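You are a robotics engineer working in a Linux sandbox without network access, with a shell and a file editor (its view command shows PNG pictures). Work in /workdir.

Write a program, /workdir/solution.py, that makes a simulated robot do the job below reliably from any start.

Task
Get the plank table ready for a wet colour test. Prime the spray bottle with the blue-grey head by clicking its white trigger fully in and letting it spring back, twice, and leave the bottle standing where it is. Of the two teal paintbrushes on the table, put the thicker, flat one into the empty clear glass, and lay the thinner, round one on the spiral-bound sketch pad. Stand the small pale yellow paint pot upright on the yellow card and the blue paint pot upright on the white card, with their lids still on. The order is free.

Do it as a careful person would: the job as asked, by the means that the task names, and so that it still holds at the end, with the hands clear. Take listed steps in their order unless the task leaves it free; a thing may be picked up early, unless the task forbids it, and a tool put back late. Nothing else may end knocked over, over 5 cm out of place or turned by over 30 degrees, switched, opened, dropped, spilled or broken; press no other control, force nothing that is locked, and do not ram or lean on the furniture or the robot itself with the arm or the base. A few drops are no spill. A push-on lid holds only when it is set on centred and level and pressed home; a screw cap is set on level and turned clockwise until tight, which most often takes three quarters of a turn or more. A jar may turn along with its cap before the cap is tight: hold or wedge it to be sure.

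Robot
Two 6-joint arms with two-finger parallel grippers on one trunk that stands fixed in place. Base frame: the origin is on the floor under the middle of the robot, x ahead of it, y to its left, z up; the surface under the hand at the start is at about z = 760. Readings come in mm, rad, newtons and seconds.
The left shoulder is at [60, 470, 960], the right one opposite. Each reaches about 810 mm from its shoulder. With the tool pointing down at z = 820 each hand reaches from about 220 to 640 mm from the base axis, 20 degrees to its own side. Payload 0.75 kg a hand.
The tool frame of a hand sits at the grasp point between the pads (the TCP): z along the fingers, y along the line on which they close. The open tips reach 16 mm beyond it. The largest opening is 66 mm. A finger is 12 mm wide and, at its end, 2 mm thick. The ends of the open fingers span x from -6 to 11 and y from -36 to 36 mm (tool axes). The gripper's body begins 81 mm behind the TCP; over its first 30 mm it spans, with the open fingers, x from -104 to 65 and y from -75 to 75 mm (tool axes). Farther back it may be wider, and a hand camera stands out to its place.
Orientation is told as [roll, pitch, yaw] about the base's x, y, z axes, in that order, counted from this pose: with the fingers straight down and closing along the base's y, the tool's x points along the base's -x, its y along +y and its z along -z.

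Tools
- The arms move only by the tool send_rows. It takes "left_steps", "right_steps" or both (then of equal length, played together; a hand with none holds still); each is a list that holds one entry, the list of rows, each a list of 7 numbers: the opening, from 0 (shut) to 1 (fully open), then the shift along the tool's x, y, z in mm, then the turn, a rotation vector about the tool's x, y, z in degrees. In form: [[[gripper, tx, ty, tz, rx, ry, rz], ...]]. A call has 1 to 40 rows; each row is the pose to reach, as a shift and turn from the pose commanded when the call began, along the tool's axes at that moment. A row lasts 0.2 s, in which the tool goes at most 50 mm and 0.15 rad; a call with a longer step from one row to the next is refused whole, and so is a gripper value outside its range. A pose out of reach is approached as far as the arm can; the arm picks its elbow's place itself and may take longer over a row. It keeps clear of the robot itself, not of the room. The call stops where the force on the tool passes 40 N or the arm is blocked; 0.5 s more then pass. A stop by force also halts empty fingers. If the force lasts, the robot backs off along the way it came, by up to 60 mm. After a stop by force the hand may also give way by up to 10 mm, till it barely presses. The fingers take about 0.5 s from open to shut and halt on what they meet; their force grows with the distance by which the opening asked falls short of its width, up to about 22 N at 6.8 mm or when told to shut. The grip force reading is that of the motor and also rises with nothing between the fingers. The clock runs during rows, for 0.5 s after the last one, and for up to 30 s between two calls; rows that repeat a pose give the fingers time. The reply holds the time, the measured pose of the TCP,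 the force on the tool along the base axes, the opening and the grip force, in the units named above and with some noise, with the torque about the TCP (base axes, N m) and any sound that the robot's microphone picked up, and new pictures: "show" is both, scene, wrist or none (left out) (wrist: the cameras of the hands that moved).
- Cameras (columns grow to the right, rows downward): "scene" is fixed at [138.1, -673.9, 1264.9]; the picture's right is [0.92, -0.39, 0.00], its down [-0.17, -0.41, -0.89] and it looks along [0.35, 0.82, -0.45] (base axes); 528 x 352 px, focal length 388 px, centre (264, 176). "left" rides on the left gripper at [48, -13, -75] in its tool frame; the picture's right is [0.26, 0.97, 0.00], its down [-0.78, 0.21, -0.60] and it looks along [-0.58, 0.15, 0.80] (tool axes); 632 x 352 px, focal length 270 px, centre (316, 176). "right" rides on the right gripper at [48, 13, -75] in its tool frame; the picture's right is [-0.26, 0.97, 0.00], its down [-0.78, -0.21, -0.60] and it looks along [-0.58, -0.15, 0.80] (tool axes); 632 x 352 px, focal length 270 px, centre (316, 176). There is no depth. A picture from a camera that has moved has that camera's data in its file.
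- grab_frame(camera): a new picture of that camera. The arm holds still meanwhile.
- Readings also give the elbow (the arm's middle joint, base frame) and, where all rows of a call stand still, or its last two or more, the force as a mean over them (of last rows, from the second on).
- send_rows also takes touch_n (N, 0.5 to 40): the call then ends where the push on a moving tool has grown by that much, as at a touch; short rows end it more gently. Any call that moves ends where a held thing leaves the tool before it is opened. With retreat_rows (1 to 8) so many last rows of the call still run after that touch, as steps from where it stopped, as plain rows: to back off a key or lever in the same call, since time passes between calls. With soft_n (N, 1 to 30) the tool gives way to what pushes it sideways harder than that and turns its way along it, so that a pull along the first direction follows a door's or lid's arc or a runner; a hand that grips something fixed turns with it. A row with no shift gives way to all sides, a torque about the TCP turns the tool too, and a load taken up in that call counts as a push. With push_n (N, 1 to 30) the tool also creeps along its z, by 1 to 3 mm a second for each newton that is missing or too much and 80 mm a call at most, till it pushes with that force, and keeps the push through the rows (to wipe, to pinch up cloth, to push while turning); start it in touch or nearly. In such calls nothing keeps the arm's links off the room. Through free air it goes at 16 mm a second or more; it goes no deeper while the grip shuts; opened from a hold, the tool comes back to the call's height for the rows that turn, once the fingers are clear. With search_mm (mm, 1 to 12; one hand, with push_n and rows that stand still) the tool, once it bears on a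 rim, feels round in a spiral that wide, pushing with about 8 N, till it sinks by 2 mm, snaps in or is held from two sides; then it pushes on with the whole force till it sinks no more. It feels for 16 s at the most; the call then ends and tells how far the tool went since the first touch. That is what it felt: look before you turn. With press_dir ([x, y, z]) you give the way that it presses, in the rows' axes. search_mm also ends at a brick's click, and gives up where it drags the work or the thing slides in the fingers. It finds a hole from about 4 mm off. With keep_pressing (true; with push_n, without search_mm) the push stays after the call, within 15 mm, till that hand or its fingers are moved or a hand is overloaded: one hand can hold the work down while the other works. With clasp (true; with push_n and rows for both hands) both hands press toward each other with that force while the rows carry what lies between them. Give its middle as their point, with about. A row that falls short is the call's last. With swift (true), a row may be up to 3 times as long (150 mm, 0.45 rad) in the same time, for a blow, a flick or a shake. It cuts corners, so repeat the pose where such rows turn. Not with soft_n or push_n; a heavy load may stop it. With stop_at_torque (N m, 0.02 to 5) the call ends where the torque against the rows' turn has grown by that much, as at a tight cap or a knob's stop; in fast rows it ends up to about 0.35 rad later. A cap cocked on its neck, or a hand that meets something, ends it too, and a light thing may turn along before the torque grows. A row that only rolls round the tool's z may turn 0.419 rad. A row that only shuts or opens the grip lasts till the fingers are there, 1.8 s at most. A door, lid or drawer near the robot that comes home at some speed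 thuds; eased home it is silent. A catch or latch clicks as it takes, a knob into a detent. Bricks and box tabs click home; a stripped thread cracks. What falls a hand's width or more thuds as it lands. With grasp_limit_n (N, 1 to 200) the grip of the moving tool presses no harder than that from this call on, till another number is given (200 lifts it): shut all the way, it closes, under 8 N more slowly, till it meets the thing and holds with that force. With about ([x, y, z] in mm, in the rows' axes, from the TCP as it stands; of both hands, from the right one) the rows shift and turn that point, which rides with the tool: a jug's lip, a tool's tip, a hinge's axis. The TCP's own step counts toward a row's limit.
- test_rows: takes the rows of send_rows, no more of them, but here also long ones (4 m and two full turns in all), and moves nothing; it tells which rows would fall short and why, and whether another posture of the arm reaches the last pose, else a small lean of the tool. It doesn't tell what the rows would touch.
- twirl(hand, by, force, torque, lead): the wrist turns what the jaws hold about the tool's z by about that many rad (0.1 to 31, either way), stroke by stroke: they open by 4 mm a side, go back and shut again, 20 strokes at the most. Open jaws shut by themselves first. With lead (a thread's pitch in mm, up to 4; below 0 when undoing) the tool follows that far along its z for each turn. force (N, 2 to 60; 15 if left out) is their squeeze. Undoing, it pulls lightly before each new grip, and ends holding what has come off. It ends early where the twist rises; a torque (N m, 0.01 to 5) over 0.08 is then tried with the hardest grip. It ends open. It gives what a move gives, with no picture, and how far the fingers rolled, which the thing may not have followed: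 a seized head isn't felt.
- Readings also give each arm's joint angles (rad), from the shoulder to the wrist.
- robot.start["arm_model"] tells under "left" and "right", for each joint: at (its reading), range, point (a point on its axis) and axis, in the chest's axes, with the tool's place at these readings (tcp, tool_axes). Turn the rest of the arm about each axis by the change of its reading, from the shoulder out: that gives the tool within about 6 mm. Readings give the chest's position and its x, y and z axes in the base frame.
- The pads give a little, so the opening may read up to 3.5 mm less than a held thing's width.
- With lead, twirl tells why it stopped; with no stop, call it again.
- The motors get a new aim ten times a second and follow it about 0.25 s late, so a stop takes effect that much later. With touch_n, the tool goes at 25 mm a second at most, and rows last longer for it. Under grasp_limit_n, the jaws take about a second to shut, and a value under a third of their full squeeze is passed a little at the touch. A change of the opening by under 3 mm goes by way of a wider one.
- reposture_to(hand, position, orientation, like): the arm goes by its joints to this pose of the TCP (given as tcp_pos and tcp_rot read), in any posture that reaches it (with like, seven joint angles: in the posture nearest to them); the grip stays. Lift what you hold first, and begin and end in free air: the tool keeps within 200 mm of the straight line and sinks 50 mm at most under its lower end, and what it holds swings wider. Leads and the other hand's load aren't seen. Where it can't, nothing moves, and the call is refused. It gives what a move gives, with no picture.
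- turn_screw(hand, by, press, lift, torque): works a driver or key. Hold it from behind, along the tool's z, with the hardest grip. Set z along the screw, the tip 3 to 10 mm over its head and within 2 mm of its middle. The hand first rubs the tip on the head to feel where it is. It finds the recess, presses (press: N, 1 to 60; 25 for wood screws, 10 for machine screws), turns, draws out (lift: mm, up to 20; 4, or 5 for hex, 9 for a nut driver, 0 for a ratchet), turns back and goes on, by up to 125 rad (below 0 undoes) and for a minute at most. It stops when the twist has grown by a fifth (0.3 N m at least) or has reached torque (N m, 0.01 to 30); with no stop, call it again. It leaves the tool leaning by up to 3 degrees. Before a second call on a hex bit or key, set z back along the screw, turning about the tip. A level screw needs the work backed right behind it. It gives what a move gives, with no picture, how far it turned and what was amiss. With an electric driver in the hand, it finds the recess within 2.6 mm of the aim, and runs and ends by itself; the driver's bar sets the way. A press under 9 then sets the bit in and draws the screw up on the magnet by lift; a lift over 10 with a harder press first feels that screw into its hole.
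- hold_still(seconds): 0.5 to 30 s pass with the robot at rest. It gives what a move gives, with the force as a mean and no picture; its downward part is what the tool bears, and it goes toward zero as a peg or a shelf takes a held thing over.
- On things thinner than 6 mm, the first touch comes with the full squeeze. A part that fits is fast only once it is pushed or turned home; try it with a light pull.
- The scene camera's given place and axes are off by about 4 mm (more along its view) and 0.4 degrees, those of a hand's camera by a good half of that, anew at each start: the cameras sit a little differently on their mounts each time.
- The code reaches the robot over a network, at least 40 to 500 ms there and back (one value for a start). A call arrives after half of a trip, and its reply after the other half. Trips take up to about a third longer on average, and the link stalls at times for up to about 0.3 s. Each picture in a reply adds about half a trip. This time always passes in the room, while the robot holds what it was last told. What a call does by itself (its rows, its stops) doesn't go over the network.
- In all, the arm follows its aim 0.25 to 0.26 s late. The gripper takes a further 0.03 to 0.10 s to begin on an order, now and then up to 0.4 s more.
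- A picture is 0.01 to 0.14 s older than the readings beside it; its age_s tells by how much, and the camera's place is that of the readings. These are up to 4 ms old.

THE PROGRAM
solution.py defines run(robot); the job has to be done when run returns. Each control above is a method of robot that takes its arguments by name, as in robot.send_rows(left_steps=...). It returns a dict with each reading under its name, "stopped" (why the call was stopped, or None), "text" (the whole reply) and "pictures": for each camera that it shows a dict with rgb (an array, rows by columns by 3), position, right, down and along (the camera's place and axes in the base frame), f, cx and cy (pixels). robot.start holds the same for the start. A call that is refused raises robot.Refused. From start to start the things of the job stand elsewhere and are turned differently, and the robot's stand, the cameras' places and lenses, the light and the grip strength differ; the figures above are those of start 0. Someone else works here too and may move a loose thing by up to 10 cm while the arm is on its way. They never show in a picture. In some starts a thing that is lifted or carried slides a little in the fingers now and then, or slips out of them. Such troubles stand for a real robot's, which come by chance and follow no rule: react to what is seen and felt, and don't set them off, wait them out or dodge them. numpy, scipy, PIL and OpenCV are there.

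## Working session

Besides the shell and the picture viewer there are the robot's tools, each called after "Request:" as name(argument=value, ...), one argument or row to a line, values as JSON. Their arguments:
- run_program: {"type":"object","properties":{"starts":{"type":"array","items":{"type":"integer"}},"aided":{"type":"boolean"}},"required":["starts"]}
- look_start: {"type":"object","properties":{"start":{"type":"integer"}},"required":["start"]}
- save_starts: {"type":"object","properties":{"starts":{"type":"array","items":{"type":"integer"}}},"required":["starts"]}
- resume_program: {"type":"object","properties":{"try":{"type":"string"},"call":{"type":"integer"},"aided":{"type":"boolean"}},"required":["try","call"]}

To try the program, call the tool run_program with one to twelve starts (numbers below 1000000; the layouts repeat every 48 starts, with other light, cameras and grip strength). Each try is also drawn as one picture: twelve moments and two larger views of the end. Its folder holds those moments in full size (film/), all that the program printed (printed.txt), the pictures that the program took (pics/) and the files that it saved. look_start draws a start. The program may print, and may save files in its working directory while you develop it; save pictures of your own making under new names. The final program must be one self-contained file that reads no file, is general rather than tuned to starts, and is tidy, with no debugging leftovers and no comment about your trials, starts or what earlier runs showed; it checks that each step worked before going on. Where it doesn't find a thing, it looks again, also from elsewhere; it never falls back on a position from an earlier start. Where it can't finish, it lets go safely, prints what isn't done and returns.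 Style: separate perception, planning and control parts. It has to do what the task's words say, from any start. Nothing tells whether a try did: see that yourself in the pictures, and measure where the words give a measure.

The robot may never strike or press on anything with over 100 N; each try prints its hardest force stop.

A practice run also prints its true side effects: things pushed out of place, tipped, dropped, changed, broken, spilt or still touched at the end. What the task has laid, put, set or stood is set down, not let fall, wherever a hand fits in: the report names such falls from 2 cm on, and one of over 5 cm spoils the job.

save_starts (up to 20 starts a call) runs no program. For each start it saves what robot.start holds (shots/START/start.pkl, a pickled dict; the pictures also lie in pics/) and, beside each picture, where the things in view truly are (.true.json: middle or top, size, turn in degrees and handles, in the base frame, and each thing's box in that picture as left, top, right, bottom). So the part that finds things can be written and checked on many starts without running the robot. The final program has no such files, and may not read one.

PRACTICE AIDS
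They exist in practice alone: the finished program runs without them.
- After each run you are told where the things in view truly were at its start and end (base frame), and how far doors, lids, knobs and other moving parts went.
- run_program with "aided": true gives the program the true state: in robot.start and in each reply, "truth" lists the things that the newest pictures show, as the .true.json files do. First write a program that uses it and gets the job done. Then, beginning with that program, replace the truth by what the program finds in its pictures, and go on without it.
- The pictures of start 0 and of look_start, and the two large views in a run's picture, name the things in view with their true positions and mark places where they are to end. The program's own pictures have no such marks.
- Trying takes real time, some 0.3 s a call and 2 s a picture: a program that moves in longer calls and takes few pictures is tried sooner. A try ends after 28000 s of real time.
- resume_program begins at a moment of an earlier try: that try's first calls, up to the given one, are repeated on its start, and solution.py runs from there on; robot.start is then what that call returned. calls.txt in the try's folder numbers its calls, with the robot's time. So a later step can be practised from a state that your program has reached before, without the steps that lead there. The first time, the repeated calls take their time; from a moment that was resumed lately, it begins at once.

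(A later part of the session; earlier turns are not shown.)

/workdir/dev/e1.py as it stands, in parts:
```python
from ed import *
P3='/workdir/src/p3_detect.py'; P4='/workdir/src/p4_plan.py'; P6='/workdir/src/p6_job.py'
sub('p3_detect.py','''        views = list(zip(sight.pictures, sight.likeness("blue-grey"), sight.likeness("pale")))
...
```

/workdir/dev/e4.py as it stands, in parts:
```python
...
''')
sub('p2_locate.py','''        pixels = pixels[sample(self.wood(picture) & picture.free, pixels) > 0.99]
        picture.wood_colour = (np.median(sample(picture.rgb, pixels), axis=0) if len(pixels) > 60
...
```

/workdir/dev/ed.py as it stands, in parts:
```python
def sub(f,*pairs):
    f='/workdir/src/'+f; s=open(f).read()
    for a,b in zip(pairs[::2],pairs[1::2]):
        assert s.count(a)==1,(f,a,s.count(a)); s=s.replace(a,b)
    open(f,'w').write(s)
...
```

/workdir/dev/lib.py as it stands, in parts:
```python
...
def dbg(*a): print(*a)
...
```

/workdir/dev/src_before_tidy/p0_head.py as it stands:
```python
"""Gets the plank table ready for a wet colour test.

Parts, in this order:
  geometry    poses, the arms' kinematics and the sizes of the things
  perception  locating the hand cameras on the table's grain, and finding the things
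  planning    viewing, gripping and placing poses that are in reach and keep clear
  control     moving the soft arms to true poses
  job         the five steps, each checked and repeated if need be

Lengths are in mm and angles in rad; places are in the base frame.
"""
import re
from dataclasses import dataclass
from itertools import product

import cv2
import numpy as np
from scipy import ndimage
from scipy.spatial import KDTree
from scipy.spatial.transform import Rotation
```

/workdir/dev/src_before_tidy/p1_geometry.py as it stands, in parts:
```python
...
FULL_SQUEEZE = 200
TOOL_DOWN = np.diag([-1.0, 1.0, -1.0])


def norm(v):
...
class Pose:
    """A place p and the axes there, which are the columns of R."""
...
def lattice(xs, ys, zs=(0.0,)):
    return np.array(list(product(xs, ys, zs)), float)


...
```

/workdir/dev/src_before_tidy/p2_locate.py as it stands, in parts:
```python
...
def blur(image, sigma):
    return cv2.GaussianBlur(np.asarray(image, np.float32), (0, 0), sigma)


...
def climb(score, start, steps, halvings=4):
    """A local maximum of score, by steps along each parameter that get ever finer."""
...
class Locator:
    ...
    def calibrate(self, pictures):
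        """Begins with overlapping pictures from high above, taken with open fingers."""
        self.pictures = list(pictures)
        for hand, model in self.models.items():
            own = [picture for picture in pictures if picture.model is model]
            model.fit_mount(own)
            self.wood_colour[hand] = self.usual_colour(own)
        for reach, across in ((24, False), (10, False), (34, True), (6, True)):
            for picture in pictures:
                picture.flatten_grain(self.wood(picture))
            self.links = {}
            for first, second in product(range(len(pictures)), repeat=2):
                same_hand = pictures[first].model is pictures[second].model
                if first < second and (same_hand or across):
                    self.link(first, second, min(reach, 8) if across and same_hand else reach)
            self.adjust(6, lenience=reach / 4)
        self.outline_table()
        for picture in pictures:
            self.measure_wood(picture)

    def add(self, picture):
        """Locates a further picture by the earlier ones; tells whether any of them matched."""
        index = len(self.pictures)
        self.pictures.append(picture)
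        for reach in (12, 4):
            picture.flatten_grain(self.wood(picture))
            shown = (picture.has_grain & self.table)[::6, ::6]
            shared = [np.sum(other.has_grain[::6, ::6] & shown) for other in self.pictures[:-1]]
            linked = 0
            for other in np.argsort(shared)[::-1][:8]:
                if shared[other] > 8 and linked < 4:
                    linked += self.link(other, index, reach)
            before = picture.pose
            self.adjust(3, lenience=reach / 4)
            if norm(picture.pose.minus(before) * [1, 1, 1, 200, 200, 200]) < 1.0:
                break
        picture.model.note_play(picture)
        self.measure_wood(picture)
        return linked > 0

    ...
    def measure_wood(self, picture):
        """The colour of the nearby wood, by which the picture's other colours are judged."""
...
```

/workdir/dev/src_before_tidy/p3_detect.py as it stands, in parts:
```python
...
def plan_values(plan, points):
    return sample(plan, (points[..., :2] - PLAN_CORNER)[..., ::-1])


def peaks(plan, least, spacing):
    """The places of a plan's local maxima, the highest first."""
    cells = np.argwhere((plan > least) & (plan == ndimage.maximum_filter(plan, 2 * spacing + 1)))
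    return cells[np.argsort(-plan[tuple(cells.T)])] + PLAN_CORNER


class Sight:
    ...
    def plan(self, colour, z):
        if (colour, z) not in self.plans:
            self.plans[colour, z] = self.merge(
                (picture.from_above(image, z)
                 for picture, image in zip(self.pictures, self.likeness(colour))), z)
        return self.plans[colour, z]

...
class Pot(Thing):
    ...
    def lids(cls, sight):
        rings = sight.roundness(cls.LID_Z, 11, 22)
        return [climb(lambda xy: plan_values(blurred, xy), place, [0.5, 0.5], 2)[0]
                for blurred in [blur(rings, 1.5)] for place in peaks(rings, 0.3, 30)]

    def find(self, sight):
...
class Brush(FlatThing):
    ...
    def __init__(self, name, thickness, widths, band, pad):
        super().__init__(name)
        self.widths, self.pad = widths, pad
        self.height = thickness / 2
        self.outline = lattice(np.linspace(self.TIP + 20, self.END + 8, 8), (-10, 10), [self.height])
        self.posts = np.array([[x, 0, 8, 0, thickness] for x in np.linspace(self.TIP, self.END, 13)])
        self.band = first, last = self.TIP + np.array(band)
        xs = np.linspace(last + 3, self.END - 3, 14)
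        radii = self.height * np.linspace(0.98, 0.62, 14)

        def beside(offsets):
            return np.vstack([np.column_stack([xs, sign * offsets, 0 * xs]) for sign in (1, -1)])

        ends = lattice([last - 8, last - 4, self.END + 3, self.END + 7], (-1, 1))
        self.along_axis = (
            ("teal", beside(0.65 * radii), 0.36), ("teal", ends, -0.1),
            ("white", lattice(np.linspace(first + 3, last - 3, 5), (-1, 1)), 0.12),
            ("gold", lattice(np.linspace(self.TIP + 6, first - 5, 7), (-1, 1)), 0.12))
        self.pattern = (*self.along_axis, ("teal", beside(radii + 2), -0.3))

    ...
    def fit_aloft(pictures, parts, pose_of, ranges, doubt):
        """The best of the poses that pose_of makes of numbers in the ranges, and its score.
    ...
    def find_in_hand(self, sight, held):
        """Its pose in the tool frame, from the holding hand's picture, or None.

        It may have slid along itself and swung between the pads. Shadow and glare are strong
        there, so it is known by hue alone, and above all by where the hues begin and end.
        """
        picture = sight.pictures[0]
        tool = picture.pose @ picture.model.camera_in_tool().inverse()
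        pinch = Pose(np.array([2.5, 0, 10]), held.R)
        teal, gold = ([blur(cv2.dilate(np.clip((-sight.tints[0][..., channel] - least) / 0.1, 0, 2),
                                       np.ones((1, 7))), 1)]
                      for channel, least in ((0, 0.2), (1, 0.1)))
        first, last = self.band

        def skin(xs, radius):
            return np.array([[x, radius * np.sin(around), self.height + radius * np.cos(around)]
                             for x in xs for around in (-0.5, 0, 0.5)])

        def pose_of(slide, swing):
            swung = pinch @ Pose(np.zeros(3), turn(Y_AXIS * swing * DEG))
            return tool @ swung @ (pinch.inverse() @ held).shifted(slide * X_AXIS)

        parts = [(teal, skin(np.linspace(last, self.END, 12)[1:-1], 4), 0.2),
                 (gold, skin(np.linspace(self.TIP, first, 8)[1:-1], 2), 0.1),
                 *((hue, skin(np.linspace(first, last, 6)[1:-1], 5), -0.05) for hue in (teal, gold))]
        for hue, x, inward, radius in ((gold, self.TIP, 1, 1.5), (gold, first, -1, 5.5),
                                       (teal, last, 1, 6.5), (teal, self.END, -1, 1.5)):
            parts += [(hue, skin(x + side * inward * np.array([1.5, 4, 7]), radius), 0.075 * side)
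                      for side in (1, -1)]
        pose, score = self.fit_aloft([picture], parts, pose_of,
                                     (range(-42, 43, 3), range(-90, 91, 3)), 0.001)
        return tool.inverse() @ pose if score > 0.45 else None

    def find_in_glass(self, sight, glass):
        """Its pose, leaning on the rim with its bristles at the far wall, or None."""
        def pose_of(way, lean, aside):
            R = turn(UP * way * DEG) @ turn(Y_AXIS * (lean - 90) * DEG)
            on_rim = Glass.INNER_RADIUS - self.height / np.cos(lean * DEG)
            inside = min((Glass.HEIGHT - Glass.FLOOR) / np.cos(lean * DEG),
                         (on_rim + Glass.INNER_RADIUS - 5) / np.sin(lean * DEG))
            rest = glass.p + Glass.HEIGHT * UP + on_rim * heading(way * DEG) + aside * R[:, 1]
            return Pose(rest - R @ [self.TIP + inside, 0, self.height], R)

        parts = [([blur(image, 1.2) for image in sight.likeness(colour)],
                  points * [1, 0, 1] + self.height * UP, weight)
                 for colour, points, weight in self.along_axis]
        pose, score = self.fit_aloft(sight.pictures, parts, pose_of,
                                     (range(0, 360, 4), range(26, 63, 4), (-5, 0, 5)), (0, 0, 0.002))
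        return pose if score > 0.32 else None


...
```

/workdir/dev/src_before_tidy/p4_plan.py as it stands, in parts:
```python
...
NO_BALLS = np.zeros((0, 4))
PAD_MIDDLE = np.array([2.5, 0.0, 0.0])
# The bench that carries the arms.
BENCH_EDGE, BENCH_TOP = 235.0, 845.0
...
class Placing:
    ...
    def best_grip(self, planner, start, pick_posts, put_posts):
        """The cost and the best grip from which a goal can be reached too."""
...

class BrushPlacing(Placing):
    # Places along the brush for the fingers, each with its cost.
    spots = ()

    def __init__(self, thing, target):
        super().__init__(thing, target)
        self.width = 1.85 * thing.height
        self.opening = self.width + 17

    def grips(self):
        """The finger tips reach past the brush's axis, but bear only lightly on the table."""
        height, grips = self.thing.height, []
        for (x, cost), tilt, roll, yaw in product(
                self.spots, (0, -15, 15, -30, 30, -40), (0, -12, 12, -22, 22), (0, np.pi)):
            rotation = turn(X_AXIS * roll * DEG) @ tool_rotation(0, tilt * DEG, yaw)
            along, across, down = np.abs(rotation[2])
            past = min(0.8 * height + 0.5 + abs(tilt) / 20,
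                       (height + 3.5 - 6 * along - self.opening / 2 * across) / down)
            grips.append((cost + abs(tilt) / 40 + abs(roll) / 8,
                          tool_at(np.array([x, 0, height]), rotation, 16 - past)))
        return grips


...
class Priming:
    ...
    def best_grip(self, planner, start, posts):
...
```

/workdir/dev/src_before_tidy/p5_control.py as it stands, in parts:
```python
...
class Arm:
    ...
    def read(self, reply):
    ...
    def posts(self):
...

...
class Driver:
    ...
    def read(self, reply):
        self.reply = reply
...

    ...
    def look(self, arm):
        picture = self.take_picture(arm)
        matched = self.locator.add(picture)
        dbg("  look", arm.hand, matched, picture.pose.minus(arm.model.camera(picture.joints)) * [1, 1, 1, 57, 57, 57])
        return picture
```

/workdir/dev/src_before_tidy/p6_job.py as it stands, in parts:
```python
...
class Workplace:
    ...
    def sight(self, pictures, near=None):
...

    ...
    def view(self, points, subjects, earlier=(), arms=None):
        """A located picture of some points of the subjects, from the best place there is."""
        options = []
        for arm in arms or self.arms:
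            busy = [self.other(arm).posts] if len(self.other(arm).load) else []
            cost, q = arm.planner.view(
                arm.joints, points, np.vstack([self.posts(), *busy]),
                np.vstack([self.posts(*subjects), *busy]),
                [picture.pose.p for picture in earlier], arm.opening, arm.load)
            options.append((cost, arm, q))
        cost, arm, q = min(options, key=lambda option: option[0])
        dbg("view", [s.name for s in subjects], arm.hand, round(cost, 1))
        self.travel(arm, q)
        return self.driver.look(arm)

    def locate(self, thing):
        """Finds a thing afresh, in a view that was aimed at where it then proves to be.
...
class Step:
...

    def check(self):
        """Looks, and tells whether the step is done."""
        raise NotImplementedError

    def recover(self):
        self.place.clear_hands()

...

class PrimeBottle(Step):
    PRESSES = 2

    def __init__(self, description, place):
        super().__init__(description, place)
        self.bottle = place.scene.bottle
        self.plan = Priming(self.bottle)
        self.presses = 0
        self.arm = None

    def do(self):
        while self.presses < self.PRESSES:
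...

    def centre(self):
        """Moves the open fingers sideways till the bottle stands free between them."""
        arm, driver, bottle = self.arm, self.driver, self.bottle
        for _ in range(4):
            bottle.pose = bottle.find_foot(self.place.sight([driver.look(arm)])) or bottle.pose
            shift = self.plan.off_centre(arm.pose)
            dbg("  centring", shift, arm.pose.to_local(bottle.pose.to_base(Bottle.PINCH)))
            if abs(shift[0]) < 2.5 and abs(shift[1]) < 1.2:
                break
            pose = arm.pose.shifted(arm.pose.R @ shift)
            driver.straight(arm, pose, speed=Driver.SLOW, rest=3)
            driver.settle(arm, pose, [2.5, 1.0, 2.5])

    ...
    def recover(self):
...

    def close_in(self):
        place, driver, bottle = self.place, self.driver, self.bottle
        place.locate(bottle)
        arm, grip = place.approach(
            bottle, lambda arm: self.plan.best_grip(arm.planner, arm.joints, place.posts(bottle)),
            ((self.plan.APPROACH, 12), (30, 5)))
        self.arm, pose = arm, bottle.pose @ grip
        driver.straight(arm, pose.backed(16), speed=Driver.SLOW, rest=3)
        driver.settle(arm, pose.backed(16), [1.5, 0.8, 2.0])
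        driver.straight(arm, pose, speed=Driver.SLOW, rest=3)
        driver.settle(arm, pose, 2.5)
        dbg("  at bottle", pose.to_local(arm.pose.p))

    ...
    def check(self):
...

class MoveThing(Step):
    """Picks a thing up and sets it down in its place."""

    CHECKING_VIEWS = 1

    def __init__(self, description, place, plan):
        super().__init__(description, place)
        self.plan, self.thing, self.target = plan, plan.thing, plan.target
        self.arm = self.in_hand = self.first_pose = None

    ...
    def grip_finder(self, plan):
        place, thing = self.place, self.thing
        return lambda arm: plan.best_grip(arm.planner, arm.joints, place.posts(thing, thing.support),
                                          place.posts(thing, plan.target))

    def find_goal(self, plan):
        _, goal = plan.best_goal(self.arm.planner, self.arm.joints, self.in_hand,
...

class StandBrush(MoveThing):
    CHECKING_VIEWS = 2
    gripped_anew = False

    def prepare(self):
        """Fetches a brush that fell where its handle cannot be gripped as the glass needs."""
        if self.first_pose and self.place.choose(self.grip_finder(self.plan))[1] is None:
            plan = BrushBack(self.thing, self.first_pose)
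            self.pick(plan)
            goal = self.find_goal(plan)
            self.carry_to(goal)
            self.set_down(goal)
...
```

```bash
cd /workdir/dev; python - <<'E'
from ed import *
sub('p0_head.py',"poses, the arms' kinematics and the sizes of the things","poses and the arms' kinematics")
sub('p1_geometry.py','''TOOL_DOWN = np.diag([-1.0, 1.0, -1.0])
''','''TOOL_DOWN = np.diag([-1.0, 1.0, -1.0])
PAD_MIDDLE = np.array([2.5, 0.0, 0.0])
''')
sub('p4_plan.py','''PAD_MIDDLE = np.array([2.5, 0.0, 0.0])
''','','''class BrushPlacing(Placing):
''','''class BrushPlacing(Placing):
    """A lying brush is gripped across its length, with the fingers opened only a little."""

''')
sub('p2_locate.py','''"""Locates a further picture by the earlier ones; tells whether any of them matched."""''','''"""Locates a further picture by the earlier ones."""''','''        self.measure_wood(picture)
        return linked > 0
''','''        self.measure_wood(picture)
''')
sub('p5_control.py','''        matched = self.locator.add(picture)
        dbg("  look", arm.hand, matched, ''','''        self.locator.add(picture)
        dbg("  look", arm.hand, ''')
sub('p3_detect.py','''        return [climb(lambda xy: plan_values(blurred, xy), place, [0.5, 0.5], 2)[0]
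                for blurred in [blur(rings, 1.5)] for place in peaks(rings, 0.3, 30)]
''','''        blurred = blur(rings, 1.5)
        return [climb(lambda xy: plan_values(blurred, xy), place, [0.5, 0.5], 2)[0]
                for place in peaks(rings, 0.3, 30)]
''','''        self.outline = lattice(np.linspace(self.TIP + 20, self.END + 8, 8), (-10, 10), [self.height])
        self.posts = np.array([[x, 0, 8, 0, thickness] for x in np.linspace(self.TIP, self.END, 13)])
''','''        self.outline = lattice(np.linspace(self.TIP + 20, self.END + 8, 8), (-10, 10),
                               [self.height])
        self.posts = np.array([[x, 0, 8, 0, thickness]
                               for x in np.linspace(self.TIP, self.END, 13)])
''','''        parts = [(teal, skin(np.linspace(last, self.END, 12)[1:-1], 4), 0.2),
                 (gold, skin(np.linspace(self.TIP, first, 8)[1:-1], 2), 0.1),
                 *((hue, skin(np.linspace(first, last, 6)[1:-1], 5), -0.05) for hue in (teal, gold))]
''','''        ferrule = skin(np.linspace(first, last, 6)[1:-1], 5)
        parts = [(teal, skin(np.linspace(last, self.END, 12)[1:-1], 4), 0.2),
                 (gold, skin(np.linspace(self.TIP, first, 8)[1:-1], 2), 0.1),
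                 (teal, ferrule, -0.05), (gold, ferrule, -0.05)]
''','''        pose, score = self.fit_aloft(sight.pictures, parts, pose_of,
                                     (range(0, 360, 4), range(26, 63, 4), (-5, 0, 5)), (0, 0, 0.002))
''','''        ranges = range(0, 360, 4), range(26, 63, 4), (-5, 0, 5)
        pose, score = self.fit_aloft(sight.pictures, parts, pose_of, ranges, (0, 0, 0.002))
''','Pose(np.array([2.5, 0, 10]), held.R)','Pose(PAD_MIDDLE + [0, 0, 10], held.R)')
sub('p6_job.py','''        return lambda arm: plan.best_grip(arm.planner, arm.joints, place.posts(thing, thing.support),
                                          place.posts(thing, plan.target))
''','''        return lambda arm: plan.best_grip(arm.planner, arm.joints,
                                          place.posts(thing, thing.support),
                                          place.posts(thing, plan.target))
''','''        cost, arm, q = min(options, key=lambda option: option[0])
        dbg("view", [s.name for s in subjects], arm.hand, round(cost, 1))
''','''        _, arm, q = min(options, key=lambda option: option[0])
        dbg("view", [s.name for s in subjects], arm.hand, round(_, 1))
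''','''class PrimeBottle(Step):
''','''class PrimeBottle(Step):
    """Presses and releases the trigger; only a press that clicks counts."""

''','''class StandBrush(MoveThing):
''','''class StandBrush(MoveThing):
    """Puts a brush into the glass, for which its seat in the fingers must be known too."""

''')
s=open('/workdir/src/p6_job.py').read()
a=s.index('    def centre(self):'); b=s.index('    def recover(self):\n        if self.arm is not None'); c=s.index('    def close_in(self):'); d=s.index('    def check(self):\n        self.place.locate(self.bottle)'); e=s.index('\nclass MoveThing')
s=s[:a]+s[d:e]+s[b:c]+s[c:d]+s[a:b]+s[e:]
open('/workdir/src/p6_job.py','w').write(s)
E
./mk.sh final; python lint.py; python -c "
import sys; sys.path.insert(0,'/workdir'); import solution"; rm -rf ../__pycache__; sed -n '/^class PrimeBottle/,/^class MoveThing/p' ../solution.py; python - <<'E'
import re
s=open('/workdir/solution.py').read()
print([s[:m.start()].count('\n')+1 for m in re.finditer(r'\n{4,}',s)],[s[:m.start()].count('\n')+1 for m in re.finditer(r'\n{3,}    ',s)],[s[:m.start()].count('\n')+1 for m in re.finditer(r'[^\n]\n{1,2}(class|def) ',s)])
E
```

```text
unused def run
unused local find sight 685
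unused local fits pose 795
unused local fits plan 795
2168 lines
class PrimeBottle(Step):
    """Presses and releases the trigger; only a press that clicks counts."""

    PRESSES = 2

    def __init__(self, description, place):
        super().__init__(description, place)
        self.bottle = place.scene.bottle
        self.plan = Priming(self.bottle)
        self.presses = 0
        self.arm = None

    def do(self):
        while self.presses < self.PRESSES:
            self.close_in()
            self.press()
            while self.presses < self.PRESSES and self.plan.can_pinch(self.arm.pose):
                self.press()
            self.back_out()

    def check(self):
        self.place.locate(self.bottle)
        return self.presses >= self.PRESSES

    def recover(self):
        if self.arm is not None:
            self.driver.set_opening(self.arm, FULL_OPENING, 1)
            self.centre()
            self.back_out()
        super().recover()

    def close_in(self):
        place, driver, bottle = self.place, self.driver, self.bottle
        place.locate(bottle)
        arm, grip = place.approach(
            bottle, lambda arm: self.plan.best_grip(arm.planner, arm.joints, place.posts(bottle)),
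            ((self.plan.APPROACH, 12), (30, 5)))
        self.arm, pose = arm, bottle.pose @ grip
        driver.straight(arm, pose.backed(16), speed=Driver.SLOW, rest=3)
        driver.settle(arm, pose.backed(16), [1.5, 0.8, 2.0])
        driver.straight(arm, pose, speed=Driver.SLOW, rest=3)
        driver.settle(arm, pose, 2.5)

    def press(self):
        """Pinches the trigger towards the collar, so that the bottle is not pushed over."""
        arm, driver, earlier = self.arm, self.driver, len(self.driver.sounds)
        for squeeze in (25, FULL_SQUEEZE):
            driver.set_opening(arm, 40, 1, squeeze)
            if arm.opening < self.plan.FULLY_IN:
                break
        driver.set_opening(arm, FULL_OPENING, 1)
        if "click" not in driver.sounds[earlier:]:
            raise Setback("the trigger did not click")
        self.presses += 1
        self.centre()

    def centre(self):
        """Moves the open fingers sideways till the bottle stands free between them."""
        arm, driver, bottle = self.arm, self.driver, self.bottle
        for _ in range(4):
            bottle.pose = bottle.find_foot(self.place.sight([driver.look(arm)])) or bottle.pose
            shift = self.plan.off_centre(arm.pose)
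            if abs(shift[0]) < 2.5 and abs(shift[1]) < 1.2:
                break
            pose = arm.pose.shifted(arm.pose.R @ shift)
            driver.straight(arm, pose, speed=Driver.SLOW, rest=3)
            driver.settle(arm, pose, [2.5, 1.0, 2.5])

    def back_out(self):
        """Goes in two stages, as a finger that the bottle leans on drags it along."""
        arm, driver = self.arm, self.driver
        driver.straight(arm, arm.pose.backed(10), speed=Driver.SLOW / 3, rest=3)
        self.centre()
        self.arm = None
        driver.straight(arm, arm.pose.backed(self.plan.APPROACH - 10), speed=Driver.SLOW)
        if not self.place.stays(arm, self.bottle, 7):
            self.place.withdraw(arm)


class MoveThing(Step):
[] [] [78, 1251, 1472]
```

```bash
cd /workdir; cp solution.py dev/final_v1.py; md5sum solution.py
```

```text
d6422e4a142bbab1d98f7bc7ef87ae20  solution.py
```

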